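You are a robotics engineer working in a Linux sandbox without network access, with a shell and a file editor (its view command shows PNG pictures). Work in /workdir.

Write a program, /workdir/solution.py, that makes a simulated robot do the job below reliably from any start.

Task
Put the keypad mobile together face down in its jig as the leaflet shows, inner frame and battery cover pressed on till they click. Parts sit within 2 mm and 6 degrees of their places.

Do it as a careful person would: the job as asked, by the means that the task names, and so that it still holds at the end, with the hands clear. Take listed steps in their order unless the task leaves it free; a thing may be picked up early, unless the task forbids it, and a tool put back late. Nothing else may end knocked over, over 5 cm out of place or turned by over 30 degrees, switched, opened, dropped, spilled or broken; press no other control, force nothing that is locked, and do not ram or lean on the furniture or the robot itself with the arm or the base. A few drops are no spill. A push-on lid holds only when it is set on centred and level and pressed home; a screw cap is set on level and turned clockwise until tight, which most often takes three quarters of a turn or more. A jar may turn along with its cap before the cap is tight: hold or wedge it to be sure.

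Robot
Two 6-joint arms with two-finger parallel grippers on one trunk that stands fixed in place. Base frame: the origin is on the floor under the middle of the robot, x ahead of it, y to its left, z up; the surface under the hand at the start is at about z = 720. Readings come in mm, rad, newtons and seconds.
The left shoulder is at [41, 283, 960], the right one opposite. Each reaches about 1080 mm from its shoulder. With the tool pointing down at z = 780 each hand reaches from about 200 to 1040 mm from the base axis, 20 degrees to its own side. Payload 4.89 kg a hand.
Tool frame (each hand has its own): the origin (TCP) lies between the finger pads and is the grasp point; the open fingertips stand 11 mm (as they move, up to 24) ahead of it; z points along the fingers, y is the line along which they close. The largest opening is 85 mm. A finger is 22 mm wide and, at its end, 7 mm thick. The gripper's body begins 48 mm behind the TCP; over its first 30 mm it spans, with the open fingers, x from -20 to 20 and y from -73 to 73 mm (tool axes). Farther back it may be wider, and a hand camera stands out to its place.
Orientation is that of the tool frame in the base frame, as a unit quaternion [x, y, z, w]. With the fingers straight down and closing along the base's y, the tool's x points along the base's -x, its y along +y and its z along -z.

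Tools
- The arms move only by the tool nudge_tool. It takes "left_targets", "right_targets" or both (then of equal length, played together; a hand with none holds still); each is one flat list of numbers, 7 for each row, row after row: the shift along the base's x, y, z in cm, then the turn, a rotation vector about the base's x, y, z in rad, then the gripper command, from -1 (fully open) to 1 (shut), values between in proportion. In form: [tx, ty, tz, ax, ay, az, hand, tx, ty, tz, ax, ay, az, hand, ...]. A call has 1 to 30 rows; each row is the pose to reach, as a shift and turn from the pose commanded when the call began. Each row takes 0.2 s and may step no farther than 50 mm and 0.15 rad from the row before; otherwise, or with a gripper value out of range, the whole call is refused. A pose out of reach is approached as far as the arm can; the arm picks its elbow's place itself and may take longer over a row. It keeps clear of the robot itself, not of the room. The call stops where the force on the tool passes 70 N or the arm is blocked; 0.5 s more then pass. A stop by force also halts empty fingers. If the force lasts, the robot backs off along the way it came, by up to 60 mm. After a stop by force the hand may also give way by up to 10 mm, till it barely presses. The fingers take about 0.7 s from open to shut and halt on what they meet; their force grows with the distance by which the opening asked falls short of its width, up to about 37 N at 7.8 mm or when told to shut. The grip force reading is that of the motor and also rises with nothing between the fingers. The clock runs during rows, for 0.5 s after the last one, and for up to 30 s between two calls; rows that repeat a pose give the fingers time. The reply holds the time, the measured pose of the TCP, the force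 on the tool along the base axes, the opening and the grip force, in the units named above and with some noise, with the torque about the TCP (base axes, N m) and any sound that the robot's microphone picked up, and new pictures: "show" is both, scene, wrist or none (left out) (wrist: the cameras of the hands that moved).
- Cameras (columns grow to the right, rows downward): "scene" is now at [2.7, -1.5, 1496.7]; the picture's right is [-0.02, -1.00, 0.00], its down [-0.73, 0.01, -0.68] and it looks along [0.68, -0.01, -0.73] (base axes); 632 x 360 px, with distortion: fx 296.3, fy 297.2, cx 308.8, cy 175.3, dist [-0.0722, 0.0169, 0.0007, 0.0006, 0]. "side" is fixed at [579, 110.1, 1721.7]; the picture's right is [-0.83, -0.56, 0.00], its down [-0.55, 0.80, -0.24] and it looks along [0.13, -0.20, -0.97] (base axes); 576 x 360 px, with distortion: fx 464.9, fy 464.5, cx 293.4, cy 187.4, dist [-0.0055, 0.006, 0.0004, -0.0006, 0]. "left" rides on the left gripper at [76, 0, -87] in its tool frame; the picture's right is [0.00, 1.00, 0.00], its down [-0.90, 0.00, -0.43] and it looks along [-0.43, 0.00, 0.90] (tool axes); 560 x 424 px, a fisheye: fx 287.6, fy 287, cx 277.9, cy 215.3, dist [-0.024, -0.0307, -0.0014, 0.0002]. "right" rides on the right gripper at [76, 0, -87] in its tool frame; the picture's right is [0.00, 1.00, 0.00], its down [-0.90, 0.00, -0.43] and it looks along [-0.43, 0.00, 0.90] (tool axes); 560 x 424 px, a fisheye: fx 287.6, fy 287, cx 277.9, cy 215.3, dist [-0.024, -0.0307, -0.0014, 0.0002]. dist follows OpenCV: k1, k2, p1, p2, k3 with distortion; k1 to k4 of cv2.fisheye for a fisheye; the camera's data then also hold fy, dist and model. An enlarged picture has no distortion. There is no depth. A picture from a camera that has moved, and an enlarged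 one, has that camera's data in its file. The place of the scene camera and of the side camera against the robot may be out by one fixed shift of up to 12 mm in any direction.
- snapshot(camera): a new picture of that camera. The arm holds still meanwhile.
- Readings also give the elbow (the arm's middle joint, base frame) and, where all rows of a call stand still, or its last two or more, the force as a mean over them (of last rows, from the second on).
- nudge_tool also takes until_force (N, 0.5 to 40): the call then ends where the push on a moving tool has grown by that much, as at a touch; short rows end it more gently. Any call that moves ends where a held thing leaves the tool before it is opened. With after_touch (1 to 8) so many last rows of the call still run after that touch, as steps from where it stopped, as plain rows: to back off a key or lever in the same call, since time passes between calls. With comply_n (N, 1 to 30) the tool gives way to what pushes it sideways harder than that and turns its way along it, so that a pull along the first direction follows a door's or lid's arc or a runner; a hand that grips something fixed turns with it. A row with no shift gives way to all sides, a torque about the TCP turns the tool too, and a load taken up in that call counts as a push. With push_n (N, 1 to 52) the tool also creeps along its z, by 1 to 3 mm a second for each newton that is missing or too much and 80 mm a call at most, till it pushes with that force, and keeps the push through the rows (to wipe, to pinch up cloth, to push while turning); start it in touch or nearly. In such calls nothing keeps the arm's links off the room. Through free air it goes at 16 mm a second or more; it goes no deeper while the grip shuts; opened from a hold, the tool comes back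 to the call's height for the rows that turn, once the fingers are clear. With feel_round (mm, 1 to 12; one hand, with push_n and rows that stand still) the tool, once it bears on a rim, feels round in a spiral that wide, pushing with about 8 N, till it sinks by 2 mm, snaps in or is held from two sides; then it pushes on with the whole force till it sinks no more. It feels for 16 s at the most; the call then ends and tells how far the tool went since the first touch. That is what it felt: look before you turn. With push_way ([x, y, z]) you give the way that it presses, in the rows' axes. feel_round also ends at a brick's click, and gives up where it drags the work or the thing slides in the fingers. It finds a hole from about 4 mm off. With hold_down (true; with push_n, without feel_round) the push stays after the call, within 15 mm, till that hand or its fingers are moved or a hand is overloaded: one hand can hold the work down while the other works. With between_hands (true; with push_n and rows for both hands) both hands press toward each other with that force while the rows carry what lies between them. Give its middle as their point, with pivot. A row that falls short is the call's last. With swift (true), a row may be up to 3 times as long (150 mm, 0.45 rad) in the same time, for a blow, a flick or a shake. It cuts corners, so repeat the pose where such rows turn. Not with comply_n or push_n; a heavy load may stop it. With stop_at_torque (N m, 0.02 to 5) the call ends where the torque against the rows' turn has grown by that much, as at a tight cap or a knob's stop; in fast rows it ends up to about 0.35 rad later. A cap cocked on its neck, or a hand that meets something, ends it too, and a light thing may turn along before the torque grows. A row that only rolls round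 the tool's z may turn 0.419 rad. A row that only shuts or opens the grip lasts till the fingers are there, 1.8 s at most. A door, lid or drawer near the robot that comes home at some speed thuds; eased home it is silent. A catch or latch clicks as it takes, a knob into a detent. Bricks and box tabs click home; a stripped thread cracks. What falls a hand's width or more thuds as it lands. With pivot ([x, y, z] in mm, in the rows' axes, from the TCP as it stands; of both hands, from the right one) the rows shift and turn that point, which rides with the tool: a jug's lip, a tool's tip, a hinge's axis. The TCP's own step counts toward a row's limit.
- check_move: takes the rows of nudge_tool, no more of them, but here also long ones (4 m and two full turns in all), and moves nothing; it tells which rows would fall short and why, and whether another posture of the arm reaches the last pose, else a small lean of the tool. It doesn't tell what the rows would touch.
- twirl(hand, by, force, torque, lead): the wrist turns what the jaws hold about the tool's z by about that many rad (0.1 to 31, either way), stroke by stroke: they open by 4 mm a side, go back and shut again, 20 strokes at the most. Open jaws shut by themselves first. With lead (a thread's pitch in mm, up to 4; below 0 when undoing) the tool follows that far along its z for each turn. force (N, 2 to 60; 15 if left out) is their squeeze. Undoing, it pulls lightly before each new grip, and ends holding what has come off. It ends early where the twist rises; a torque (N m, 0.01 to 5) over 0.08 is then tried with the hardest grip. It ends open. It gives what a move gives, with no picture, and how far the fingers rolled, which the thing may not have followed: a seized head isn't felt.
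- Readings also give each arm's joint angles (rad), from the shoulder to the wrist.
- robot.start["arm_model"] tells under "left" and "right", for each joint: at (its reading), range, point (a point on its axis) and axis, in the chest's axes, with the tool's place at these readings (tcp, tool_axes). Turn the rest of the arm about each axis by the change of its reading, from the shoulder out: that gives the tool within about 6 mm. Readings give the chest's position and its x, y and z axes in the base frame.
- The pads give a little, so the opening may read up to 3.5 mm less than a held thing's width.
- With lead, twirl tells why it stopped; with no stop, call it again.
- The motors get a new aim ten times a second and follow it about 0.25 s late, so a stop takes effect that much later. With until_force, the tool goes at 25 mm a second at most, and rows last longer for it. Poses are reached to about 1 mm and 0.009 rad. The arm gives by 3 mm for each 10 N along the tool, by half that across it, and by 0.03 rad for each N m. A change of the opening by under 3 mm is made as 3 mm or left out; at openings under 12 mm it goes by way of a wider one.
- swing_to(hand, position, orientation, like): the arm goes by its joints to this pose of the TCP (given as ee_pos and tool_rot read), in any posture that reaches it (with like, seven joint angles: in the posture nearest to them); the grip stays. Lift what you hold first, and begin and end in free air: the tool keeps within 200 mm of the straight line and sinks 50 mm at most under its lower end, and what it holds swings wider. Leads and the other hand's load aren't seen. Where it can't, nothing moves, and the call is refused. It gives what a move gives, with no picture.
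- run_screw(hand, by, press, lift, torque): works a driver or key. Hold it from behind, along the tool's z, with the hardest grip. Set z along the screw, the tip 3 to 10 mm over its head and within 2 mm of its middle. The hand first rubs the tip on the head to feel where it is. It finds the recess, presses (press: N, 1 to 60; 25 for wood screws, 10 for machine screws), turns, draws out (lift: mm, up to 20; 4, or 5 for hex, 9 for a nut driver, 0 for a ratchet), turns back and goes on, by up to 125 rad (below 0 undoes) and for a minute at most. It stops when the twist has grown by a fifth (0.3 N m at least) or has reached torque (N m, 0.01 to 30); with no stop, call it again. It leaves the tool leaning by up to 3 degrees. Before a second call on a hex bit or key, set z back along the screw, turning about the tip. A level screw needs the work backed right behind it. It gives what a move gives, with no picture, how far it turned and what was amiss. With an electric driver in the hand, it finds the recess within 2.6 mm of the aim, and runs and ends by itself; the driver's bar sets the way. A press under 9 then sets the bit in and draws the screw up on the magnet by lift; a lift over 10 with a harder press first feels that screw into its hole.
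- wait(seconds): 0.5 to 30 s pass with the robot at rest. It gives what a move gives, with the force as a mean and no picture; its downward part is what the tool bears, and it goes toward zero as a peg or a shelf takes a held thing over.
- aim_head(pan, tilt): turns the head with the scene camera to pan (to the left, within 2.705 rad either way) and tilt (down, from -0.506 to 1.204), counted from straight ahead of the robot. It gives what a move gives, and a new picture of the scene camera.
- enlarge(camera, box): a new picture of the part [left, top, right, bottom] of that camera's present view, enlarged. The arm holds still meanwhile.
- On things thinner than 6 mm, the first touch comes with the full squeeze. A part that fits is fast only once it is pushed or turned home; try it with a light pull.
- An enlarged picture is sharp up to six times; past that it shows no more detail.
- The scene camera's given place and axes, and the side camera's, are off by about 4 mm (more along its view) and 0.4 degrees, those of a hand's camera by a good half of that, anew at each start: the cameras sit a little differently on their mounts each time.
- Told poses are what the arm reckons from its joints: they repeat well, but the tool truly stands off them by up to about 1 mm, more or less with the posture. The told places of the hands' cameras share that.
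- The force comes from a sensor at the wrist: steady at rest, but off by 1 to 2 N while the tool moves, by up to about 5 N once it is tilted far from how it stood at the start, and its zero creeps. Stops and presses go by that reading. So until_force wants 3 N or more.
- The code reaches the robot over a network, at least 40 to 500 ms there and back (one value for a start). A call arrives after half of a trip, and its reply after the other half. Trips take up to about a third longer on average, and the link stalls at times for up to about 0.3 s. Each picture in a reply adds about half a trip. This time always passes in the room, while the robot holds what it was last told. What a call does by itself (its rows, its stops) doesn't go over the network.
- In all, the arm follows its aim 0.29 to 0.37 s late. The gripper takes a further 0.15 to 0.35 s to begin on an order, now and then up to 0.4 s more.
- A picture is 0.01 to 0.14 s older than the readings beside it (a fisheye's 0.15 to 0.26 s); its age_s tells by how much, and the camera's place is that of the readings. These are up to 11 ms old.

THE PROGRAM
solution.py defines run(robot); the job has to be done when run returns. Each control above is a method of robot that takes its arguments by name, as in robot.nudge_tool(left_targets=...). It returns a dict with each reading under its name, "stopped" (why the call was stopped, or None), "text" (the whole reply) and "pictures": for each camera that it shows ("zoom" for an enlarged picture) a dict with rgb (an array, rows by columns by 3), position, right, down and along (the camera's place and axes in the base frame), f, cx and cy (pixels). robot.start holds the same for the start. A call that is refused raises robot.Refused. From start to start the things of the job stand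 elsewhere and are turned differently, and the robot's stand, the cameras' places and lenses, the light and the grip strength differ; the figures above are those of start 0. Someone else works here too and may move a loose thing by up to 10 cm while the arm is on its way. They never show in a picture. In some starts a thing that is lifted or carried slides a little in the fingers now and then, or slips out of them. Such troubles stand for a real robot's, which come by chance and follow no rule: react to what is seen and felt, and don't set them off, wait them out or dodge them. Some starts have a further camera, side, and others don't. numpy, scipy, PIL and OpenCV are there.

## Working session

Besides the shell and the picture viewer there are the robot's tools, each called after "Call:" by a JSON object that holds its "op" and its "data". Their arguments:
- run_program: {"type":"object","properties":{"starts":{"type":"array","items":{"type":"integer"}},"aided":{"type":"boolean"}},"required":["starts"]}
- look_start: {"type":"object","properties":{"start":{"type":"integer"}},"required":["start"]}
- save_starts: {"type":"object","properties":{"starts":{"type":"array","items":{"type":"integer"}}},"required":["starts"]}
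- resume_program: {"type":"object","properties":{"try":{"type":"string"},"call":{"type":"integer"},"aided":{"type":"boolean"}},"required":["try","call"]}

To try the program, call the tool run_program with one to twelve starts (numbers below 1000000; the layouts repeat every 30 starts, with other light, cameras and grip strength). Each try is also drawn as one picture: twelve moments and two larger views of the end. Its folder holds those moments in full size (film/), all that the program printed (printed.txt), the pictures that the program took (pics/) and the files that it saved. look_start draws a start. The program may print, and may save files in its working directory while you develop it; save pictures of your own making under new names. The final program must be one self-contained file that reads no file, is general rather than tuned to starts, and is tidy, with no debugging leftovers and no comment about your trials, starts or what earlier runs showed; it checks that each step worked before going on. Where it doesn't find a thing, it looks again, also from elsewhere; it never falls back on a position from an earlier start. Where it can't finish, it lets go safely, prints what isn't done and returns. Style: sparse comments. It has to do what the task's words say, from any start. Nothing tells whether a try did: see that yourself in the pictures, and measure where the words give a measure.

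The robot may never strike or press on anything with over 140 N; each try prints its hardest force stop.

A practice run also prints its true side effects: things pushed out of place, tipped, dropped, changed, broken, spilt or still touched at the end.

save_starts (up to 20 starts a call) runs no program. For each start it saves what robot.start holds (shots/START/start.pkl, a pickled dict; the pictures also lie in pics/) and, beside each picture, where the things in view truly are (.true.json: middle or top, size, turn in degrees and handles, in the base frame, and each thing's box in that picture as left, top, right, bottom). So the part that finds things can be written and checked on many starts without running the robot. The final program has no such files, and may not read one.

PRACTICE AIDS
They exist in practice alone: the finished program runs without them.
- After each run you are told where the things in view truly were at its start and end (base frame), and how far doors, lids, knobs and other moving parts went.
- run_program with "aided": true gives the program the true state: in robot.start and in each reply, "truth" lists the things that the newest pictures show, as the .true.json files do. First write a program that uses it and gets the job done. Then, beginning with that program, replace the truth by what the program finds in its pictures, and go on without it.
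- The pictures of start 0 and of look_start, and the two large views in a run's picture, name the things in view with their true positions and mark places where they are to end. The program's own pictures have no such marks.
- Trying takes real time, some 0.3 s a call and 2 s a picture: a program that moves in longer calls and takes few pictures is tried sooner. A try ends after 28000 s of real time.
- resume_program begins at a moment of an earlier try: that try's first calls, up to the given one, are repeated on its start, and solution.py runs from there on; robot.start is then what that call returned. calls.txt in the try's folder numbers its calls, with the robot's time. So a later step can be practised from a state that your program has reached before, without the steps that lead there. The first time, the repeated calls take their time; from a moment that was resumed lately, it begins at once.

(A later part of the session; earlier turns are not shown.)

```bash
cd /workdir && cat src/d_models.py src/e_arm.py
```

```text
# ---------------------------------------------------------------- the things

# Every thing has x towards the phone's foot and z = 0 at its underside.
JIG = Shape([Patch('brown', 7.8, 160, 83.9, 4, foot=0)], np.pi)
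SHAPES = {
    'jig': JIG,
    'front shell': Shape([Patch('blue', 4.1, 128, 56, 6.8, foot=0.3),
                          Patch('black', 1.5, 36, 30, 1, x=-25),
                          Patch('table', 1.5, 42, 36, 2, x=23, weight=0.5)], height=10),
    'earpiece': Shape([Patch('red', 5, 9, 18, 1, foot=0)]
                      + [Patch('gold', 5, 2.5, y=y, weight=2) for y in (-5, 5)], np.pi),
    'charging socket': Shape([Patch('silver', 5, 10, 14, 1, foot=0),
                              Patch('gold', 5, 4, 10, weight=2)], np.pi),
    'display': Shape([Patch('white', 4.5, 42, 36, 1, foot=0),
                      Patch('silver', 4.5, 38, 32, 1, weight=0.2),
                      Patch('amber', 4.5, 16, 18, 1, x=13, weight=2)]),
    'keypad': Shape([Patch('pale', 6.7, 46, 40, 1, foot=1.5),
                     Patch('dark', 6.7, 6, 34, 1, x=-18)]
                    + [Patch('dark', 6.7, 3.25, x=x, y=y)
                       for x in (-8.2, 0, 8.2, 16.4) for y in (-11.55, 0, 11.55)]),
    'main board': Shape([Patch('green', 1.6, 120, 44, 1.5, foot=0),
                         Patch('silver', 3, 28, 30, x=-36, y=-1),
                         Patch('silver', 3, 18, 14, x=-6.5, y=-9)]
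                        + [Patch('gold', 2.2, 5, 3, x=53.5, y=y) for y in (-6, 0, 6)]),
    'inner frame': Shape([Patch('grey', 7.2, 128, 56, 6.5, foot=0)]
                         + [Patch('grey', 8, lx, ly, x=x) for x, lx, ly in
                            ((-54.5, 11, 22), (-40, 14, 14), (-22, 18, 32), (-3.5, 15, None), (32, 54, 46))]
                         + [Patch('gold', 7.2, 2.7, x=55, y=y, weight=2) for y in (-6, 0, 6)], height=9.3),
    'camera': Shape([Patch('black', 5.5, 12, 12, 1, foot=0),
                     Patch('silver', 5.5, 9), Patch('navy', 5.5, 6)], np.pi / 2),
    'vibration motor': Shape([Patch('brass', 5.5, 13, foot=0), Patch('black', 5.5, 8)], 0.01),
    'torch lamp': Shape([Patch('yellow', 5.5, 9, 20, 1, foot=0)]
                        + [Patch('white', 5.5, 5.6, y=y) for y in (-5, 5)], np.pi),
    'ringer': Shape([Patch('orange', 5.5, 16, 30, 2, foot=0), Patch('pale', 5.5, 12, 25)], np.pi),
    'battery': Shape([Patch('black', 5.5, 52, 44, 1.5, foot=0),
                      Patch('white', 5.5, 47, 39),
                      Patch('red', 5.5, 8, 40, x=22)]
                     + [Patch('gold', 5.5, 4, 4, x=24, y=y) for y in (-6, 0, 6)]),
    'battery cover': Shape([Patch('blue', 7, 128, 56, 6, foot=0),
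                            Patch('white', 7, 6, 17, 2.5, x=-55, weight=2),
                            Patch('silver', 7, 11.8, x=-40.5, weight=2),
                            Patch('black', 7, 6.8, x=-40.5, weight=2)]),
}
BOARD_REST = 8.0


class Part:
    """A step of the leaflet: the part sits at x, z on `guide`; the fingertips stay `hold` over its underside."""

    def __init__(self, name, guide, x, z, hold, clicks=False):
        self.name, self.guide, self.hold, self.clicks = name, guide, hold, clicks
        self.shape, self.seat = SHAPES[name], Pose([x, 0, z])
        self.long = self.shape.size[0] > 85


STEPS = [Part('front shell', 'jig', 0, 16, 0.5),
         Part('earpiece', 'front shell', -54, 1.5, 1.2),
         Part('charging socket', 'front shell', 55, 1.5, 1.2),
         Part('display', 'front shell', -25, 1.5, 1.0),
         Part('keypad', 'front shell', 23, 0, 2.7),
         Part('main board', 'front shell', 0, 6.8, -2.0),
         Part('inner frame', 'front shell', 0, 4.5, 1.5, clicks=True),
         Part('camera', 'inner frame', -40, 7.2, 1.4),
         Part('vibration motor', 'inner frame', -3.5, 7.2, 1.4),
         Part('torch lamp', 'inner frame', -54.5, 7.2, 1.4),
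         Part('ringer', 'inner frame', -22, 7.2, 1.4),
         Part('battery', 'inner frame', 32, 7.2, 1.4),
         Part('battery cover', 'inner frame', 0, 7.2, 1.5, clicks=True)]
SHELL_POSTS = [(np.minimum(s * a, s * b), np.maximum(s * a, s * b))
               for a, b in (((59.5, 14, 0), (64, 22.5, 10)), ((50, 19.5, 0), (60, 27, 10)))
               for s in np.array([(1, 1, 1), (1, -1, 1), (-1, 1, 1), (-1, -1, 1)])]


# ---------------------------------------------------------------- the arms

DOWN = Rot.from_quat([0, 1, 0, 0])
FULL_STRETCH = 811.0


def pointing_down(yaw, lean=0.0):
    """The camera lies on the side that faces away from `yaw`; a lean above zero raises it."""
    return turn(yaw) * Rot.from_rotvec([0, lean, 0]) * DOWN


def heading(r):
    y = r.apply([0, 1, 0])
    return np.arctan2(-y[0], y[1])


def tip(width):
    """How far the fingertips stand ahead of the TCP."""
    return np.interp(width, [0, 12, 22.4, 30.4, 36.5, 44.5, 56.4, 62.3, 70.5, 85.1],
                     [24.6, 25, 24.9, 24.2, 23.7, 22.5, 20.5, 19.1, 16.9, 11.5])


def hand_boxes(tool, width):
    half, end = width / 2, tip(width)
    boxes = [Box(tool, [-22, -75, -90], [22, 75, -46])]
    for s in (-1, 1):
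        for x, y, z in [(12.5, (half - 1.5, half + 15), (end - 40, end + 1)), (21, (half - 3, 75), (-60, end - 28))]:
            low, high = sorted(s * np.array(y))
            boxes.append(Box(tool, [-x, low, z[0]], [x, high, z[1]]))
    return boxes


class Arm:
    def __init__(self, robot, side):
        self.robot, self.side = robot, side
        self.mirror = np.array([1, -1 if side == 'left' else 1, 1])
        self.base = np.array(robot.start['arm_model'][side]['point'][0]) + robot.start['chest position']
        self.rest = Pose([380, -520 * self.mirror[1], 1000], DOWN)
        self.shift = np.zeros(3)
        self.read(robot.start)
        self.aim, self.command = self.tool, -1.0
        self.lens = dict(robot.start['pictures'][side])
        self.camera = self.tool.inv() @ View(self.lens).told
        self.mount = Pose([0, 0, 0])

    def read(self, reply):
        self.tool = Pose(reply[f'{self.side}_ee_pos'] + self.shift, Rot.from_quat(reply[f'{self.side}_tool_rot']))
        self.width = reply[f'{self.side}_width']
        self.force = np.array(reply[f'{self.side}_wrist_force'])
        self.said = reply['text']
        return reply

    def rebase(self, shift):
        """Shifts all that this arm tells, so that both arms agree."""
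        self.shift = self.shift + shift
        self.base, self.tool, self.aim = self.base + shift, self.tool.moved(shift), self.aim.moved(shift)

    def posture(self, pose):
        """How far the arm stretches for a pose, and the angle of its last joint."""
        x, _, z = pose.r.as_matrix().T * self.mirror
        wrist = (pose.p - self.base) * self.mirror - 242 * z
        pan = np.arctan2(wrist[1], wrist[0]) - np.arcsin(134 / max(np.hypot(*wrist[:2]), 135))
        out = np.array([np.cos(pan), np.sin(pan), 0])
        lean = np.arctan2(z @ out, -z[2])
        link = out * np.cos(lean) + UP * np.sin(lean)
        elbow_to = wrist - 100 * link
        return np.hypot(elbow_to @ out, elbow_to[2]), np.arctan2(x @ np.cross(link, z), -x @ link)

    def reaches(self, pose, spare=0.0):
        stretch, roll = self.posture(pose)
        return 250 < stretch < FULL_STRETCH - spare and abs(roll) < 3.0 - spare / 50

    def within_reach(self, pose):
        inward = (self.base - pose.p + 242 * pose.r.apply(UP)) * [1, 1, 0]
        inward /= np.linalg.norm(inward)
        for _ in range(6):
            excess = self.posture(pose)[0] - FULL_STRETCH
            if excess > 0:
                pose = pose.moved((excess + 0.5) * inward)
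        return pose

    def path(self, goal, step):
        """Poses from here to the goal; the wrist turns the way round that its joint allows."""
        start = self.aim
        short = wrap(heading(goal.r) - heading(start.r))
        rest = (start.r.inv() * turn(-short) * goal.r).as_rotvec()
        for swing in (short, short - np.copysign(2 * np.pi, short)):
            n = int(np.ceil(max(np.linalg.norm(goal.p - start.p) / step,
                                (abs(swing) + np.linalg.norm(rest)) / 0.13, 1)))
            while True:
                poses = [self.within_reach(Pose(start.p + t * (goal.p - start.p),
                                                turn(t * swing) * start.r * Rot.from_rotvec(t * rest)))
                         for t in np.arange(1, n + 1) / n]
                if np.linalg.norm(np.diff([start.p] + [q.p for q in poses], axis=0), axis=1).max() < 48 or n > 200:
                    break
                n *= 2
            if np.abs(np.diff([self.posture(q)[1] for q in [start] + poses])).max() < 1:
                break
        return poses

    def rows(self, poses, **options):
        flat = []
        for pose in poses:
            flat += [*(pose.p - self.aim.p) / 10, *(pose.r * self.aim.r.inv()).as_rotvec(), self.command]
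        reply = self.read(self.robot.nudge_tool(**{f'{self.side}_targets': [float(v) for v in flat]}, **options))
        self.aim = poses[-1]
        off = self.tool.p - self.aim.p
        if np.linalg.norm(off[:2]) > 2 or (self.tool.r * self.aim.r.inv()).magnitude() > 0.02:
            self.aim = self.tool
        elif reply['stopped'] or abs(off[2]) > 1:
            self.aim = self.aim.moved(off * UP)
        return reply

    def go(self, goal, width=None, step=35.0, hold=0, **options):
        """Returns why the move was stopped, or None."""
        if width is not None:
            self.command = float(np.clip(1 - 2 * width / 85, -1, 1))
        poses = self.path(goal, step)
        poses += poses[-1:] * hold
        while poses:
            count = 30 if (poses[:30][-1].r * self.aim.r.inv()).magnitude() < 0.5 else 22
            stopped = self.rows(poses[:count], **options)['stopped']
            if stopped:
                return stopped
            poses = poses[count:]
        return None

    def settle(self, goal, close=0.55):
        """Goes to a pose and makes up for what the readings show to be left."""
        stopped = self.go(goal, hold=1)
        for _ in range(5):
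            off = goal.p - self.tool.p
            wrong = (off < -close) | (off > [close, close, close + 0.2])
            if stopped or not wrong.any():
                break
            stopped = self.go(self.aim.moved(0.7 * off * wrong), hold=1)
        return stopped

    def jaws(self, width):
        self.go(self.aim, width, hold=2)

    def touch(self, depth, force=3.0):
        """Lowers the hand gently; tells whether it met something."""
        return self.go(self.aim.moved(-depth * UP), step=1.0, until_force=force) is not None

    def floor(self):
        """The height of the fingertips' lowest edge."""
        return self.tool.p[2] + low_corner(self.tool.r, self.width)[2]

    def in_sight(self, points):
        view = View(self.lens, covers=hand_boxes(self.tool, self.width))
        view.pose = self.tool @ self.camera
        return points[view.sees(points, view.project(points))]

    def look(self, points):
        """An enlarged picture that holds these points."""
        pixels = View(self.lens).project(points, self.tool @ self.camera)
        size = np.array(self.lens['rgb'].shape[1::-1]) - 1.0
        low, high = np.clip(pixels.min(0) - 8, 0, size - 40), np.clip(pixels.max(0) + 8, 40, size)
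        reply = self.robot.enlarge(camera=self.side, box=[*map(float, low), *map(float, high)])
        view = View(reply['pictures']['zoom'])
        self.tool = Pose(self.tool.p, view.told.r * self.camera.r.inv())
        view.told = self.tool @ self.camera
        view.pose = view.told @ self.mount
        view.covers = hand_boxes(self.tool, self.width)
        return view
```

```bash
cd /workdir && cat src/f_bench.py src/g_grasp.py src/h_job.py devlog.py
```

```text
# ---------------------------------------------------------------- the bench

def disc(radius):
    return cv2.getStructuringElement(cv2.MORPH_ELLIPSE, (2 * int(radius) + 1,) * 2)


class Bench:
    """Where things lie, where the table is bare, and where bulky things stand."""
    MIDDLE, HALF, SCALE = np.array([770.0, 0.0]), np.array([450.0, 560.0]), 0.5

    def __init__(self):
        self.jig = None
        self.loose, self.fitted = {}, {}
        self.room = self.bulky = None

    def cells(self, points):
        index = np.rint((np.atleast_2d(points)[:, :2] - self.MIDDLE + self.HALF) * self.SCALE).astype(int)
        return np.clip(index, 0, (2 * self.HALF * self.SCALE).astype(int))

    def at(self, chart, points):
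        column, row = self.cells(points).T
        return chart[row, column]

    def paint(self, chart, box, value):
        cv2.fillConvexPoly(chart, cv2.convexHull(self.cells(box.corners()).astype(np.int32)), value)

    def pose(self, name):
        return self.jig if name == 'jig' else self.fitted[name]

    def jig_boxes(self, margin):
        top = max([20.5] + [pose.p[2] - self.jig.p[2] + SHAPES[name].height for name, pose in self.fitted.items()])
        return [Box(self.jig, [-x - margin, -y - margin, -5], [x + margin, y + margin, z])
                for x, y, z in ((80, 42, 8), (104, 13, 6), (69, 33, top))]

    def obstacles(self, name, margin):
        return self.jig_boxes(margin) + [SHAPES[other].box(pose, margin)
                                         for other, pose in self.loose.items() if other != name]

    def find_jig(self, views):
        plan = Plan(views, Pose([*self.MIDDLE, TABLE + JIG.top]), self.HALF, 0.35)
        found = plan.search(JIG, yaw_range(JIG, 0.35, 0.6) - np.pi / 2, signed=True)
        return found[0][1] if found and found[0][0] > 0.55 else None

    def chart(self, views, names):
        """Finds the named parts in views of the whole bench, the clearest first."""
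        plan = Plan(views, Pose([*self.MIDDLE, TABLE + 2]), self.HALF, self.SCALE)
        calm = cv2.erode(((plan.contrast < 0.035) & plan.seen).astype(np.uint8), disc(3))
        _, labels, stats, _ = cv2.connectedComponentsWithStats(calm, connectivity=4)
        wide = stats[:, 4] > (150 * self.SCALE)**2
        wide[0] = False
        bare = cv2.dilate(wide[labels].astype(np.uint8), disc(4))
        found = []
        for name in names:
            self.loose.pop(name, None)
            found += [(score, name, pose) for score, pose in self.candidates(name, views, bare)]
        for score, name, pose in sorted(found, key=lambda f: -f[0]):
            if name not in self.loose and score > 0.35 and all(
                    box.gap(pose.p + UP) > 0 for box in self.obstacles(name, 2)):
                self.loose[name] = pose
        unknown = 1 - bare
        for box in self.obstacles(None, 12):
            self.paint(unknown, box, 0)
        self.room = cv2.distanceTransform(1 - unknown, cv2.DIST_L2, 5) / self.SCALE
        bulky = cv2.morphologyEx(unknown, cv2.MORPH_OPEN, disc(22 * self.SCALE)) * plan.seen
        self.bulky = (cv2.distanceTransform(bulky, cv2.DIST_L2, 5)
                      - cv2.distanceTransform(1 - bulky, cv2.DIST_L2, 5)) / self.SCALE

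    def candidates(self, name, views, bare):
        shape = SHAPES[name]
        scale = 1.0 if shape.size.max() < 25 else 0.65 if shape.size.max() < 60 else 0.45
        z = TABLE + shape.top + BOARD_REST * (name == 'main board')
        plan = Plan(views, Pose([*self.jig.p[:2] - [40, 0], z]), [290, 400], scale)
        points = plan.points(*np.indices(plan.seen.shape).reshape(2, -1))
        near_bare = self.at(cv2.dilate(bare, disc((shape.size.min() / 2 + 30) * self.SCALE)), points)
        return plan.search(shape, yaw_range(shape, scale), near_bare.reshape(plan.seen.shape) > 0, 4, signed=True)

    def free_places(self, part):
        """Bare places with room for a part and the fingers, those just before the jig first."""
        taken = np.ones(self.room.shape, np.uint8)
        for box in self.obstacles(part and part.name, 0):
            self.paint(taken, box, 0)
        room = np.minimum(self.room, cv2.distanceTransform(taken, cv2.DIST_L2, 5) / self.SCALE)
        points = self.jig.p + np.array(list(product(range(-200, 1, 10), range(-250, 251, 10), [0])))
        wanted = (np.linalg.norm(part.shape.size) / 2 if part else 0) + 25
        cost = (np.linalg.norm(points - self.jig.p + [110, 0, 0], axis=1)
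                + 20 * np.maximum(wanted - self.at(room, points), 0) + 2 * np.maximum(self.at(self.bulky, points) + 110, 0))
        return [np.array([*point[:2], TABLE]) for point in points[np.argsort(cost)[:30]]]


# ---------------------------------------------------------------- grasps

def low_corner(r, width):
    """From the TCP to the lowest edge of the fingertips."""
    return r.apply([np.copysign(11, -r.apply([1, 0, 0])[2]), 0, tip(width)])


def hand_points(width):
    """Points on the fingers, and on the rest of the hand."""
    half, end = width / 2, tip(width)
    rim = [(x, 0) for x in np.linspace(-11, 11, 7)] + [(x, z) for x in (-11, 11) for z in (4, 8, 14, 22, 30)]
    fingers = [(x, half + y, end - z) for x, z in rim for y in (0, 3.7, 7.5)]
    fingers += [(x, half + y, end - z) for x in (-8, 0, 8) for y, z in ((11, 8), (15, 15), (16, 28))]
    body = [(x, y, z) for x in (-18, 18) for y, z in ((half + 22, end - 40), (min(73, half + 45), -45))]
    body += [(x, y, z) for x in (-40, 60, 98) for y in (0, 25) for z in (-72, -105)]
    return [np.vstack([np.array(p), np.array(p) * [1, -1, 1]]) for p in (fingers, body)]


class Grasp:
    """A hold on a part. The hand is turned by `quarter` right angles and by `skew` against it,
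    leans by `lean`, and is shifted from its middle by `shift`."""

    def __init__(self, part, arm, direct, quarter, lean, shift, skew):
        self.part, self.arm, self.direct = part, arm, direct
        self.quarter, self.lean, self.shift, self.skew = quarter, lean, shift, skew
        self.width = part.shape.size[1 - quarter % 2]
        self.opening = min(85.0, (self.width + 9) / np.cos(skew) + 22 * abs(np.tan(skew)))
        self.hold = part.hold if direct else min(part.hold, 0.4)
        self.cost = (np.degrees(abs(lean)) * (1.5 if direct and not part.long else 0.7)
                     + 0.25 * abs(shift) + np.degrees(abs(skew)) + 15 * (skew != 0))

    def tool(self, pose):
        r = pointing_down(self.quarter * np.pi / 2 + self.skew, self.lean)
        corner = low_corner(r, self.width - 2)
        slope = max(abs(np.tan(self.lean)), 1e-6)
        depth = 0.6 * (self.part.shape.top - self.hold)
        inward = (r.apply([0, 0, tip(self.width - 2)]) - corner) * [1, 1, 0]
        middle = inward / np.linalg.norm(inward) * (min(depth / slope, 22) - depth * slope) / 2
        anchor = turn(self.quarter * np.pi / 2).apply([self.shift, 0, self.hold])
        return pose @ Pose(anchor - middle - corner, r)

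    def clash(self, tool, boxes, bench, opening):
        """A cost for how deep the hand would stand in other things."""
        fingers, body = (tool.apply(points) for points in hand_points(opening))
        points = np.vstack([fingers, body])
        depth = max([0] + [-box.gap(points).min() for box in boxes])
        height = points[:, 2] - TABLE
        inside = bench.at(bench.bulky, points) + 6 - np.where(height > 82, 0.3 * height, 0)
        return 20 * depth + 3 * max(0, inside.max())


def grasps(part, arms, direct):
    turns = [0, 2] if part.long or (direct and part.shape.period > 2) else range(4)
    steepest = 38 if part.long or not direct else 12
    leans = np.radians([0] + [s * a for a in [2, 4, *range(6, steepest + 1, 3)] for s in (1, -1)])
    skews = np.radians([0, 15, -15, 25, -25, 35, -35] if part.long and not direct else [0])
    reach = 30 if part.long else 7.5 if abs(part.seat.p[0]) > 50 and direct else max(part.shape.size.min() / 2 - 10, 0)
    options = [Grasp(part, arm, direct, *choice) for arm in arms
               for choice in product(turns, leans, np.unique(np.linspace(-reach, reach, 5)), skews)]
    return sorted(options, key=lambda grasp: grasp.cost)


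# ---------------------------------------------------------------- the job

TRAVEL = TABLE + 130


class Job:
    def __init__(self, robot):
        self.robot = robot
        self.arms = [Arm(robot, side) for side in ('left', 'right')]
        self.bench = Bench()
        self.working = None

    # moving about

    def rise(self, arm):
        if arm.aim.p[2] < TRAVEL:
            arm.go(Pose([*arm.aim.p[:2], TRAVEL], arm.aim.r))

    def park(self, arm):
        self.rise(arm)
        arm.go(arm.rest, 85)

    def travel(self, arm, goal, width=None):
        """Brings an empty hand to a pose, well above everything."""
        if self.working is not arm:
            for other in self.arms:
                if other is not arm:
                    self.park(other)
            self.working = arm
        above = Pose([*goal.p[:2], max(goal.p[2], TRAVEL)], goal.r)
        stopped = None
        if np.linalg.norm((goal.p - arm.aim.p)[:2]) > 15 or (goal.r * arm.aim.r.inv()).magnitude() > 0.2:
            self.rise(arm)
            stopped = arm.go(above, width)
        stopped = stopped or arm.go(goal, width, hold=1)
        if stopped:
            raise Trouble(f'the {arm.side} arm was stopped: {stopped}')

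    # looking round

    def overview(self, aside=0.0):
        views = []
        for arm in self.arms:
            y = (-200 + aside) * arm.mirror[1]
            for x, lean, near, far in ((605, 0, 430, 790), (870, -0.12, 740, 1120)):
                self.travel(arm, Pose([x + aside / 2, y, 1000], pointing_down(0, lean)), 85)
                views.append((arm, arm.look([[a + aside / 2, y + b, TABLE] for a, w in ((near, 150), (far, 250)) for b in (-w, w)])))
        return views

    def calibrate(self, arm):
        jig = self.bench.jig
        middle = arm.within_reach(Pose([*jig.p[:2], TRAVEL], DOWN)).p
        for extra in (0.0, 0.4):
            views = []
            for yaw, aside in ((-1.9, 0), (0, 0), (0, 80), (1.9, 0)):
                self.travel(arm, Pose(middle - aside * arm.mirror * [0.2, 1, 0], pointing_down(yaw + extra)), 85)
                views.append(arm.look(JIG.box(jig, 8).corners()))
            seen, mount, support = calibrate(views, jig)
            if support > 0.75:
                arm.mount = mount
                return seen
        raise Trouble(f'the {arm.side} camera does not show the jig clearly')

    def gauge(self, arm, jig):
        """Sets the camera's height on the hand: the table must be seen where it is felt."""
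        for place in self.bench.free_places(None):
            start = Pose(place + (tip(0) + 8) * UP, DOWN)
            if arm.reaches(start.moved(30 * UP)):
                self.travel(arm, start.moved(10 * UP), 0)
                arm.go(start)
                if arm.touch(14) and abs(arm.floor() - TABLE) < 3:
                    lift = arm.floor() - jig.p[2]
                    arm.mount = arm.mount.moved(arm.camera.r.inv().apply(-lift * UP))
                    return jig.moved(lift * UP)
        raise Trouble('no bare table within reach')

    def survey(self, names, aside=0.0):
        views = self.overview(aside)
        self.bench.chart([view for _, view in views], names)

    def prepare(self):
        bench = self.bench
        for aside in (0, 70, -70):
            views = self.overview(aside)
            bench.jig = bench.find_jig([view for _, view in views])
            if bench.jig:
                break
        else:
            raise Trouble('the jig is not to be seen')
        jigs = {}
        for arm in self.arms[::-1]:
            jigs[arm] = self.calibrate(arm)
        bench.jig = Pose([*np.mean([jig.p[:2] for jig in jigs.values()], 0), TABLE], turn(jigs[arm].yaw))
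        for arm, view in views:
            view.pose = (view.told @ arm.mount).moved(bench.jig.p - jigs[arm].p)
        bench.chart([view for _, view in views], [part.name for part in STEPS])
        for arm in self.arms:
            arm.rebase(bench.jig.p - self.gauge(arm, jigs[arm]).p)

    # planning

    def seat(self, part, held=None):
        """Where a part goes; of places that look alike, the one that leaves the closing line across the phone."""
        return self.bench.pose(part.guide) @ part.seat

    def seats(self, grasp):
        part = grasp.part
        seat = self.seat(part)
        return [seat @ Pose([0, 0, 0], turn(k * np.pi / 2)) for k in range(4)
                if (k + grasp.quarter) % 2 == 0 and (part.shape.period < 2 or k * np.pi / 2 % part.shape.period < 0.01)]

    def plan(self, part):
        """The cheapest grasp with the place that it brings the part to: its seat, or else a stop on the way."""
        bench, pose = self.bench, self.bench.loose[part.name]
        around = bench.obstacles(part.name, 2)
        inside = [SHAPES[name].box(at, 1) for name, at in bench.fitted.items() if SHAPES[name].size[0] < 85]
        if part.guide == 'front shell' and not part.clicks:
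            inside += [Box(bench.fitted['front shell'], *post) for post in SHELL_POSTS]
        stops = [Pose(place, turn(yaw)) for place in bench.free_places(part)[:8] for yaw in (bench.jig.yaw, pose.yaw)]
        best = (np.inf, None, None)
        for direct in (True, False):
            for grasp in grasps(part, self.arms, direct):
                arm, cost = grasp.arm, grasp.cost + 30 * (not direct)
                if cost >= best[0]:
                    break
                tool = grasp.tool(pose)
                if not (arm.reaches(tool, 2) and arm.reaches(tool.moved(20 * UP))):
                    continue
                cost += grasp.clash(tool, around, bench, grasp.opening) + (arm is not self.working)
                for k, goal in enumerate(self.seats(grasp) if direct else stops):
                    there = grasp.tool(goal)
                    if cost + k / 2 < best[0] and arm.reaches(there, 2) and arm.reaches(there.moved(20 * UP)):
                        outward = (there @ arm.camera).p - bench.jig.p
                        total = (cost + k / 2 + grasp.clash(there, inside if direct else around, bench, grasp.width + 5)
                                 + direct * np.linalg.norm(outward[:2]) / 20)
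                        if total < best[0]:
                            best = (total, grasp, goal)
        if best[1] is None:
            raise Trouble(f'the {part.name} lies out of reach')
        return best[1:]

    # handling

    def pick(self, grasp):
        """Grips a part; returns its pose in the hand, or None if it has to be planned anew."""
        part, arm, bench = grasp.part, grasp.arm, self.bench
        shape, known = part.shape, bench.loose[part.name]
        self.travel(arm, grasp.tool(known).moved(45 * UP), grasp.opening)
        view = arm.look(shape.box(known, 10).corners())
        pose, match = spot(shape, view, known, 10, 0.3)
        if match < 0.55:
            raise Trouble(f'the {part.name} is not where it was')
        bench.loose[part.name] = pose = Pose([*pose.p[:2], known.p[2]], turn(pose.yaw))
        if np.linalg.norm(pose.p - known.p) > 4 or abs(wrap(pose.yaw - known.yaw)) > 0.15:
            return None
        tool, base = grasp.tool(pose), pose.p[2] - TABLE
        above = Pose([*tool.p[:2], TABLE + 12 - low_corner(tool.r, arm.width)[2]], tool.r)
        arm.settle(above, 0.8)
        if not arm.touch(17) or abs(arm.floor() - TABLE) > 2.5:
            raise Trouble(f'the fingers do not find the table beside the {part.name}')
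        floor = arm.floor()
        arm.settle(Pose([*tool.p[:2], floor + max(base + grasp.hold, 0.2) - low_corner(tool.r, grasp.width - 2)[2]], tool.r))
        arm.jaws(0)
        if not grasp.width - 5 < arm.width < grasp.width / np.cos(grasp.skew) + 3 + 22 * abs(np.tan(grasp.skew)):
            raise Trouble(f'the fingers missed the {part.name}')
        note('gripped', arm.width, 'h', arm.floor() - floor - base, 'floor', floor)
        pose = Pose([*pose.p[:2], floor + base], pose.r)
        view = arm.look(shape.box(pose, 5).corners())
        pose, match = spot(shape, view, pose, 5, 0.2 + abs(grasp.skew), 0.05, 0.005 if part.long else 0.002)
        if match < 0.5:
            raise Trouble(f'the {part.name} is not seen between the fingers')
        return arm.tool.inv() @ pose

    def carry(self, arm, held, goal):
        """Lifts the held part to the goal's height, draws it clear, and takes it there."""
        start = arm.aim.moved((goal @ held).p * UP - (arm.aim @ held).p * UP)
        way = (goal @ held).p - (start @ held).p
        for pose in (start, start.moved(way * min(0.5, 60 / (np.linalg.norm(way) + 1)))):
            stopped = arm.go(pose, step=25)
            if stopped:
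                raise Trouble(stopped)
        stopped = arm.go(goal, step=25, hold=1)
        if stopped:
            raise Trouble(stopped)

    def fitted_boxes(self, guide):
        names = list(self.bench.fitted)
        return [SHAPES[name].box(self.bench.fitted[name], 0.8) for name in names[names.index(guide) + 1 if guide in names else 0:]]

    def lookout(self, part, arm, held, seat):
        """A pose near the seat from which the camera sees enough of the guide past the held part."""
        guide, pose = SHAPES[part.guide], self.bench.pose(part.guide)
        points = pose.apply(guide.points[guide.outer & ~guide.foot])
        normals = np.abs(guide.normals[guide.outer & ~guide.foot, :2])
        above = (seat @ held.inv()).moved(20 * UP)
        best = (-np.inf, above)
        for along, across in product(range(-60, 61, 15), (0, -70)):
            tool = arm.within_reach(above.moved(pose.r.apply([along, across, 0])))
            view = View(arm.lens, covers=hand_boxes(tool, arm.width) + [part.shape.box(tool @ held, 1.5)])
            view.pose = tool @ arm.camera
            ends, sides = normals[view.sees(points, view.project(points), 12)].sum(0) / normals.sum(0)
            score = min(ends, 0.45) + min(sides, 0.45) - np.linalg.norm(tool.p - above.p) / 400
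            best = max(best, (score, tool), key=lambda b: b[0])
        return best[1]

    def sight(self, part, arm, covers, also):
        """Measures the guide; returns the view too."""
        guide, known = SHAPES[part.guide], self.bench.pose(part.guide)
        view = arm.look(np.vstack([arm.in_sight(known.apply(guide.points)), also]))
        bare, view.covers = view.covers, view.covers + covers + self.fitted_boxes(part.guide)
        pose, match = spot(guide, view, known, 4, 0.02, 1.0, 0.002)
        view.covers = bare
        if match < 0.5:
            raise Trouble(f'the {part.guide} is not seen in its place')
        return pose, view

    def release(self, arm, width):
        arm.jaws(width + 5)
        arm.go(arm.aim.moved(14 * UP), step=7)

    def place(self, grasp, held, seat):
        part, arm, bench = grasp.part, grasp.arm, self.bench
        on_guide = bench.pose(part.guide).inv() @ seat
        self.carry(arm, held, self.lookout(part, arm, held, seat))
        box = part.shape.box(arm.tool @ held, 1.5)
        guide, view = self.sight(part, arm, [box], box.corners())
        if not part.long:
            view = arm.look(part.shape.box(arm.tool @ held, 5).corners())
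        now, match = spot(part.shape, view, arm.tool @ held, 5, 0.15, *((1.0, 0.03) if part.long else (0.3, 0.01)))
        slid = np.linalg.norm(now.p - (arm.tool @ held).p)
        if match < 0.5:
            raise Trouble(f'the {part.name} has moved in the fingers')
        note('held', held, '->', arm.tool.inv() @ now)
        held = arm.tool.inv() @ now
        goal = guide @ on_guide @ held.inv()
        arm.go(goal.moved(20 * UP))
        arm.settle(goal.moved(8 * UP))
        arm.touch(12, 6)
        proud = arm.tool.p[2] - goal.p[2]
        note('proud', part.name, proud, arm.tool.p - goal.p, arm.force, slid)
        self.release(arm, grasp.width)
        del bench.loose[part.name]
        arm.go(arm.aim.moved(25 * UP))
        guide, view = self.sight(part, arm, [part.shape.box(seat, 2)], part.shape.box(seat, 5).corners())
        now, match = spot(part.shape, view, guide @ on_guide, 5, 0.15, 1.0, 0.02)
        note('sits', (guide @ on_guide).inv() @ now)
        bench.fitted[part.name] = guide @ part.seat
        if part.clicks:
            self.press(part, arm)

    def press(self, part, arm):
        top = self.seat(part) @ Pose([0, 0, part.shape.height])
        for x in (0, -40, 40):
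            start = arm.within_reach(Pose(top.apply([x, 0, 6 + tip(0)]), pointing_down(heading(arm.aim.r))))
            arm.go(arm.aim.moved(10 * UP), 0)
            arm.go(start.moved(10 * UP), 0, hold=3)
            arm.go(start)
            arm.touch(14, 4)
            note('touch', arm.floor() - self.seat(part).p[2])
            arm.touch(18, 35)
            note('press', arm.floor() - self.seat(part).p[2], arm.force, [l for l in arm.said.split('\n') if 'joint' not in l and 'left_' not in l and 'right_' not in l and 'chest' not in l])
            arm.go(start)

    def set_down(self, grasp, held, place):
        part, arm = grasp.part, grasp.arm
        goal = place @ held.inv()
        self.carry(arm, held, goal.moved(40 * UP))
        arm.go(goal.moved(5 * UP))
        if not arm.touch(10):
            raise Trouble('no table under the hand')
        self.release(arm, grasp.opening - 5)
        self.bench.loose[part.name] = place

    def fit_part(self, part):
        for _ in range(6):
            grasp, goal = self.plan(part)
            note('plan', part.name, grasp.arm.side, grasp.direct, grasp.quarter, np.degrees(grasp.lean), grasp.shift, np.degrees(grasp.skew))
            held = self.pick(grasp)
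            if held and grasp.direct:
                return self.place(grasp, held, goal)
            if held:
                self.set_down(grasp, held, goal)
        raise Trouble(f'the {part.name} could not be fitted')


def run(robot):
    job = Job(robot)
    try:
        job.prepare()
        for part in STEPS:
            if part.name not in job.bench.fitted:
                job.fit_part(part)
    except Trouble as trouble:
        print('Not done:', trouble)
    for arm in job.arms:
        job.park(arm)


# ---- development hooks
import pickle as _pk, time as _tm, traceback as _tb
np.set_printoptions(precision=2, suppress=True, linewidth=200)
_LOG, _TXT, _ST = [], [], {}
def _f(a):
    if isinstance(a, (float, np.floating)): return '%.2f' % a
    if isinstance(a, Pose): return '%s y%.1f t%.1f' % (a.p, np.degrees(a.yaw), np.degrees(a.tilt))
    return str(a)
def note(*a):
    _TXT.append('[%d] ' % _ST.get('n', 0) + ' '.join(_f(x) for x in a))
def _pp(p): return (p.p, p.r.as_quat())
def _plain(v):
    d = dict(v.__dict__)
    for k in ('told', 'pose'): d[k] = _pp(d[k])
    d['covers'] = [(_pp(b.pose), b.low, b.high) for b in d['covers']]
    return d
_spot = spot
def spot(shape, view, near, *a, **k):
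    pose, match = _spot(shape, view, near, *a, **k)
    name = [n for n, s in SHAPES.items() if s is shape][0]
    who = _tb.extract_stack()[-2].name
    if who not in ('<listcomp>', 'calibrate'):
        note('  spot#%d' % len(_LOG), who, name, pose, 'd', pose.p - near.p, 'm', match)
    _LOG.append(dict(name=name, who=who, view=_plain(view), near=_pp(near), args=a, pose=_pp(pose), match=match))
    return pose, match
_chart = Bench.chart
def _chart2(self, views, names):
    t = _tm.time(); _chart(self, views, names)
    _ST.setdefault('charts', []).append(([_plain(v) for v in views], _pp(self.jig)))
    note('chart %.0fs' % (_tm.time() - t), 'missing', [n for n in names if n not in self.loose], 'jig', self.jig)
Bench.chart = _chart2
class _Robot:
    def __init__(s, r): s.r = r; s.start = r.start; s.Refused = r.Refused
    def __getattr__(s, name):
        f = getattr(s.r, name)
        def call(**k):
            _ST['n'] = _ST.get('n', 0) + 1
            res = f(**k)
            if res.get('stopped') and 'as much as was asked' not in res['stopped']: note('  STOP', res['stopped'][:200])
            for l in res['text'].split('\n'):
                if 'sound' in l or 'heard' in l or 'click' in l or 'thud' in l: note('  SOUND', l[:200])
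            if res.get('truth'): _ST['truth'] = res['truth']
            return res
        return call
def _enc(o):
    if isinstance(o, Pose): return ('POSE', o.p, o.r.as_quat())
    if isinstance(o, dict): return {k: _enc(v) for k, v in o.items()}
    return o
def _dec(o):
    if isinstance(o, tuple) and len(o) == 3 and isinstance(o[0], str) and o[0] == 'POSE': return Pose(o[1], Rot.from_quat(o[2]))
    if isinstance(o, dict): return {k: _dec(v) for k, v in o.items()}
    return o
_fit_part = Job.fit_part
def _fit_part2(self, part):
    _ST.setdefault('states', {})[_ST.get('n', 0)] = dict(step=STEPS.index(part), bench=_enc(self.bench.__dict__), working=self.working and self.working.side,
        arms=[_enc({k: v for k, v in a.__dict__.items() if k != 'robot'}) for a in self.arms])
    note('==', part.name)
    return _fit_part(self, part)
Job.fit_part = _fit_part2
RESUME = None
def _restore(robot, state):
    job = Job.__new__(Job); job.robot = robot; job.bench = Bench(); job.bench.__dict__.update(_dec(state['bench'])); job.arms = []
    for d in state['arms']:
        a = Arm.__new__(Arm); a.__dict__.update(_dec(d)); a.robot = robot; job.arms.append(a)
    job.working = {a.side: a for a in job.arms}.get(state['working'])
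    return job
def _resumed(robot):
    import glob
    state = _pk.load(open(glob.glob('/workdir/runs/%s*/log.pkl' % RESUME[0])[0], 'rb'))['states'][RESUME[1]]
    _ST['n'] = RESUME[1]
    job = _restore(robot, state)
    if 'experiment' in globals(): return experiment(job)
    job.prepare = lambda: None
    globals()['Job'] = lambda robot: job
    if len(RESUME) > 2: del STEPS[RESUME[2]:]
    _run(robot)
_run = run
def run(robot):
    t = _tm.time()
    try:
        (_resumed if RESUME else _run)(_Robot(robot))
    except Exception:
        print(_tb.format_exc()[-1500:])
    finally:
        open('notes.txt', 'w').write('\n'.join(_TXT) + '\n')
        _pk.dump(dict(log=_LOG, charts=_ST.get('charts'), states=_ST.get('states')), open('log.pkl', 'wb'))
        print('real %.0fs cpu %.0fs' % (_tm.time() - t, _tm.process_time()))
```

```bash
cd /workdir && cat tmp/s2.py dv.py show.py ed.py; ls runs; ls runs/018*; cat runs/016*/notes.txt | head -80; nproc
```

```text
import sys; sys.path.insert(0,'/workdir')
from dv import *
np.set_printoptions(precision=2,suppress=True,linewidth=200)
from collections import defaultdict
offs=defaultdict(list); R=defaultdict(list)
for s in (2,4,9,13,14):
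    d=pickle.load(open(f'runs/009_start{s}/survey.pkl','rb'))
    V=[unplain(v) for v in d['survey']]
    T={key(t['name']):t for t in d['truth'] if 'size' in t and 'label' not in t['name']}
    plans={}
    for n,sh in SHAPES.items():
        if n=='jig': continue
        sc=1.0 if sh.size.max()<25 else 0.65 if sh.size.max()<60 else 0.45
        z=729.6 if 'board' in n else 725
        if (sc,z) not in plans: plans[sc,z]=Plan(V,Pose([745,0,z]),[300,440],sc)
        r=plans[sc,z].search(sh,yaw_range(sh,sc),count=5,signed=True)
        c=np.array(T[n]['centre'])
        good=[(a,max(v.likeness(sh,b) for v in V)) for a,b in r if np.linalg.norm((b.p-c)[:2])<7]
        bad=[(a,max(v.likeness(sh,b) for v in V)) for a,b in r if np.linalg.norm((b.p-c)[:2])>=7]
        R[n].append('%s|%.2f,%.2f'%('%.2f,%.2f'%good[0] if good else '----',*max(bad,key=lambda b:b[0]*(0.4+1.2*b[1]))))
        for a,b in r:
            if np.linalg.norm((b.p-c)[:2])<7:
                for v in V:
                    pts=b.apply(sh.face); px=v.project(pts)
                    if v.sees(pts,px).all():
                        light=np.median(tone(v.rgb[::8,::8]),(0,1))-tone(COLOURS['table'])
                        t=tone(v.sample(px[None]))[0]-light
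                        for k in np.unique(sh.cover(sh.face[:,:2])):
                            offs[sh.patches[k].colour,n].append(np.median((t-sh.tones)[sh.cover(sh.face[:,:2])==k],0))
for n in R: print('%-16s'%n,'  '.join(R[n]))
for k in sorted(offs): print(k,len(offs[k]),np.median(offs[k],0),np.std(offs[k],0))
import pickle, time, glob, sys, os
for _f in sorted(glob.glob('/workdir/src/[a-z]_*.py')): exec(compile(open(_f).read(),_f,'exec'))
from dev import tile, save, load, grid
def key(n): return [k for k in SHAPES if n.endswith(k)][-1] if n!='jig' else n
def overlay(shape,view,pose,span=0.3):
    im=view.rgb.copy()
    idx,at,ac,w=find_edges(shape,view,pose,span)
    u=view.project(pose.apply(shape.points[idx])) if len(idx) else []
    for p,a,ww in zip(u,at,w):
        ok=ww>0 and np.linalg.norm(p-a)/view.detail(pose.p)<0.2
        cv2.circle(im,(int(p[0]*8),int(p[1]*8)),12,(0,255,0) if ok else (255,0,255),-1,cv2.LINE_AA,3)
    return im
def per_patch(shape,view,pose,span=0.6):
    """median outward miss (mm) for each patch and side"""
    idx,at,ac,w=find_edges(shape,view,pose,span)
    P=pose.apply(shape.points[idx]); u=view.project(P)
    k=((view.project(P+0.1*pose.r.apply(shape.normals[idx]))-u)*ac).sum(1)*10
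    m=((at-u)*ac).sum(1)/k
    out={}
    for p in np.unique(shape.patch[idx]):
        row=[]
        for n in ((-1,0),(1,0),(0,-1),(0,1)):
            s=(shape.patch[idx]==p)&(shape.normals[idx,:2]@n>0.85)&(w>0.3)&~shape.foot[idx]
            row.append(np.median(m[s]) if s.sum() else np.nan)
        out[p]=np.array(row)
    return out
def unplain(d):
    v=View.__new__(View); v.__dict__.update(d)
    P=lambda t: Pose(t[0],Rot.from_quat(t[1]))
    v.told=P(d['told']); v.pose=P(d['pose']); v.covers=[Box(P(a),b,c) for a,b,c in d['covers']]
    return v
import sys
from dv import *
run=sys.argv[1]; ids=[int(a) for a in sys.argv[2:]]
L=pickle.load(open(glob.glob(f'/workdir/runs/{run}*/log.pkl')[0],'rb'))['log']
P=lambda t: Pose(t[0],Rot.from_quat(t[1]))
ims=[]
for i in ids:
    e=L[i]; v=unplain(e['view']); im=overlay(SHAPES[e['name']],v,P(e['pose']))
    cv2.putText(im,'%d %s %s %.2f'%(i,e['who'],e['name'],e['match']),(4,16),0,0.5,(255,255,0),1,cv2.LINE_AA)
    ims.append(im)
save('/workdir/tmp/show.png',tile(ims,3 if len(ims)>4 else 2))
def sub(path, a, b):
    path='/workdir/'+path
    s=open(path).read(); assert s.count(a)==1,(path,a,s.count(a)); open(path,'w').write(s.replace(a,b))
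002_start0
003_start0
004_start0
005_start0
006_start0
007_start0
008_start0
009_start13
009_start14
009_start2
009_start4
009_start9
010_start0
011_start0
012_start0
013_start0
014_start0
015_start0
016_start0
017_start0
018_start0
019_start0
020_start0
021_start0
calls.txt
film
film.png
log.pkl
notes.txt
pics
printed.txt
solution.py
[38] chart 35s missing [] jig [790.17  19.45 720.  ] y-90.1 t0.0
[48] == front shell
[48] plan front shell right True 0 0.00 0.00 0.00
[52]   spot#8 pick front shell [ 708.89 -133.84  720.63] y3.7 t0.1 d [0.95 0.05 0.63] m 0.91
[56] gripped 56.00 h 0.90 floor 719.74
[57]   spot#9 pick front shell [ 709.13 -133.18  719.74] y4.1 t0.0 d [0.24 0.65 0.01] m 0.60
[61]   spot#10 sight jig [790.43  19.7  720.37] y-89.9 t0.0 d [0.27 0.25 0.37] m 0.91
[61]   spot#11 place front shell [790.22  19.61 756.35] y-90.0 t0.2 d [0.03 0.32 0.81] m 0.92
[61] held [-0.52  0.21 21.46] y179.7 t179.9 -> [-0.21  0.24 20.65] y-180.0 t179.7
[64] proud front shell 0.39 [0.15 0.   0.39] [ 0.2 -0.5  0.9] 0.87
[68]   spot#12 sight jig [790.56  19.84 721.44] y-89.9 t0.0 d [0.4  0.39 1.44] m 0.98
[68]   spot#13 place front shell [790.41  19.65 737.69] y-89.6 t0.1 d [-0.15 -0.18  0.25] m 0.91
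[68] sits [ 0.18 -0.15  0.25] y0.3 t0.2
[68] == earpiece
[68] plan earpiece left False 1 0.00 0.00 0.00
[73]   spot#14 pick earpiece [814.03 244.4  720.01] y-19.4 t0.0 d [ 0.87 -0.05  0.01] m 1.00
[80] gripped 8.70 h 0.26 floor 720.03
[81]   spot#15 pick earpiece [814.17 244.92 720.03] y-19.7 t0.0 d [ 0.13  0.52 -0.  ] m 1.00
[88] plan earpiece left True 2 0.00 -7.50 0.00
[92]   spot#16 pick earpiece [678.67  19.39 719.99] y-90.0 t0.0 d [-1.5  -0.06 -0.01] m 1.00
[96] gripped 18.10 h 1.37 floor 720.07
[97]   spot#17 pick earpiece [678.35  19.41 720.07] y-90.8 t0.0 d [-0.32  0.02 -0.  ] m 0.98
[101]   spot#18 sight front shell [790.06  19.58 737.1 ] y-89.8 t0.0 d [-0.5  -0.25 -0.34] m 0.90
[102]   spot#19 place earpiece [790.36  73.42 759.07] y-90.0 t0.1 d [-0.02  0.02  0.01] m 0.97
[102] held [-8.07 -0.1  26.31] y0.8 t179.8 -> [-8.09 -0.08 26.31] y0.8 t179.8
[106] proud earpiece 0.24 [ 0.08 -0.25  0.24] [0.2 0.3 1.4] 0.03
[110]   spot#20 sight front shell [790.62  19.21 737.78] y-89.8 t0.0 d [ 0.05 -0.62  0.34] m 0.93
[110]   spot#21 place earpiece [790.61  73.26 739.34] y-89.5 t0.5 d [0.16 0.05 0.02] m 1.00
[110] sits [-0.05  0.16  0.02] y0.3 t0.4
[110] == charging socket
[110] plan charging socket left True 0 0.00 -7.50 0.00
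[114]   spot#22 pick charging socket [533.73 -43.97 719.99] y-48.0 t0.0 d [ 1.56  0.58 -0.01] m 0.95
[120] gripped 14.10 h 0.55 floor 720.15
[121]   spot#23 pick charging socket [533.7  -44.35 720.15] y-47.7 t0.0 d [-0.03 -0.38 -0.  ] m 1.00
[125]   spot#24 sight front shell [790.53  19.21 737.35] y-89.9 t0.0 d [-0.04 -0.62 -0.09] m 0.93
[126]   spot#25 place charging socket [789.51 -35.2  759.04] y-89.9 t0.1 d [ 0.   -0.    0.01] m 0.97
[126] held [-7.48 -0.07 25.55] y179.6 t179.9 -> [-7.48 -0.07 25.54] y179.6 t179.9
[131] proud charging socket 0.82 [ 0.47 -0.75  0.82] [-0.4  0.1  1.5] 0.01
[135]   spot#26 sight front shell [790.65  19.43 737.71] y-89.9 t0.0 d [ 0.08 -0.4   0.27] m 0.92
[135]   spot#27 place charging socket [791.02 -36.16 738.81] y-90.8 t0.3 d [ 0.26 -0.58 -0.38] m 0.98
[135] sits [ 0.59  0.26 -0.38] y-0.9 t0.2
[135] == display
[135] plan display left True 2 0.00 0.00 0.00
[139]   spot#28 pick display [928.66 146.04 720.53] y146.1 t0.0 d [1.58 0.44 0.53] m 0.98
[145] gripped 35.90 h 0.79 floor 720.12
[146]   spot#29 pick display [928.51 145.33 720.13] y145.9 t0.1 d [-0.15 -0.71  0.01] m 0.79
[150]   spot#30 sight front shell [790.58  19.23 736.98] y-89.8 t0.0 d [ 0.02 -0.6  -0.45] m 0.90
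[151]   spot#31 place display [789.52  44.51 759.22] y-89.8 t0.2 d [-0.13 -0.27  0.39] m 0.98
[151] held [-0.14 -0.24 24.57] y0.3 t179.5 -> [ 0.13 -0.11 24.18] y0.1 t179.5
[155] proud display 1.32 [0.44 0.05 1.32] [ 0.3 -0.1  1.7] 0.49
[159]   spot#32 sight front shell [790.57  19.24 737.65] y-89.8 t0.0 d [ 0.   -0.59  0.21] m 0.89
[159]   spot#33 place display [790.89  43.83 739.82] y-89.8 t0.3 d [ 0.39 -0.4   0.65] m 0.99
[159] sits [0.4  0.39 0.65] y0.1 t0.3
[159] == keypad
[159] plan keypad left True 0 0.00 0.00 0.00
[163]   spot#34 pick keypad [911.38 249.7  720.29] y83.2 t0.0 d [1.21 1.02 0.29] m 0.93
[168] gripped 38.40 h 2.76 floor 720.16
[169]   spot#35 pick keypad [911.54 249.59 720.16] y83.3 t0.0 d [ 0.16 -0.11 -0.  ] m 0.89
[174]   spot#36 sight front shell [790.3   19.23 737.08] y-89.8 t0.0 d [-0.27 -0.59 -0.36] m 0.95
[175]   spot#37 place keypad [789.39  -3.29 757.42] y-90.0 t0.0 d [-0.06 -0.1  -0.15] m 0.79
[175] held [-0.54 -0.02 26.24] y180.0 t179.6 -> [-0.65 -0.08 26.38] y-180.0 t179.7
[180] proud keypad 0.04 [ 0.31 -0.11  0.04] [-0.3  0.7  1. ] 0.19
[184]   spot#38 sight front shell [790.76  19.14 737.5 ] y-90.1 t0.0 d [ 0.19 -0.69  0.06] m 0.94
[184]   spot#39 place keypad [790.33  -3.73 737.26] y-90.1 t0.3 d [-0.4   0.13 -0.23] m 1.00
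[184] sits [-0.13 -0.4  -0.23] y0.0 t0.2
[184] == main board
[184] plan main board left True 2 0.00 0.00 0.00
[189]   spot#40 pick main board [888.69  40.41 727.66] y-81.6 t0.1 d [ 0.74  0.96 -0.34] m 0.90
[193] gripped 44.10 h -1.64 floor 720.21
[194]   spot#41 pick main board [888.37  40.76 728.21] y-82.1 t0.1 d [-0.32  0.35 -0.  ] m 0.79
[198]   spot#42 sight front shell [790.89  18.94 736.57] y-90.0 t0.0 d [ 0.32 -0.89 -0.87] m 0.94
[198]   spot#43 place main board [789.3   64.4  764.72] y-90.0 t1.2 d [ 0.06 -0.02 -0.09] m 0.90
[198] held [-0.37 -0.06 20.98] y0.2 t179.5 -> [-0.35 -0.12 21.08] y0.2 t178.6
[202] proud main board -0.04 [ 0.03  0.15 -0.04] [0.1 0.1 1.3] 0.11
[206]   spot#44 sight front shell [790.63  19.44 737.35] y-90.1 t0.1 d [ 0.06 -0.39 -0.09] m 0.95
[206]   spot#45 place main board [791.04  18.91 743.78] y-90.1 t0.1 d [ 0.41 -0.52 -0.37] m 0.92
[206] sits [ 0.52  0.41 -0.37] y0.0 t0.0
[206] == inner frame
[206] plan inner frame left True 2 0.00 0.00 0.00
[210]   spot#46 pick inner frame [885.54  38.99 720.  ] y-93.4 t0.0 d [-2.4  -0.46  0.  ] m 0.27
2
```

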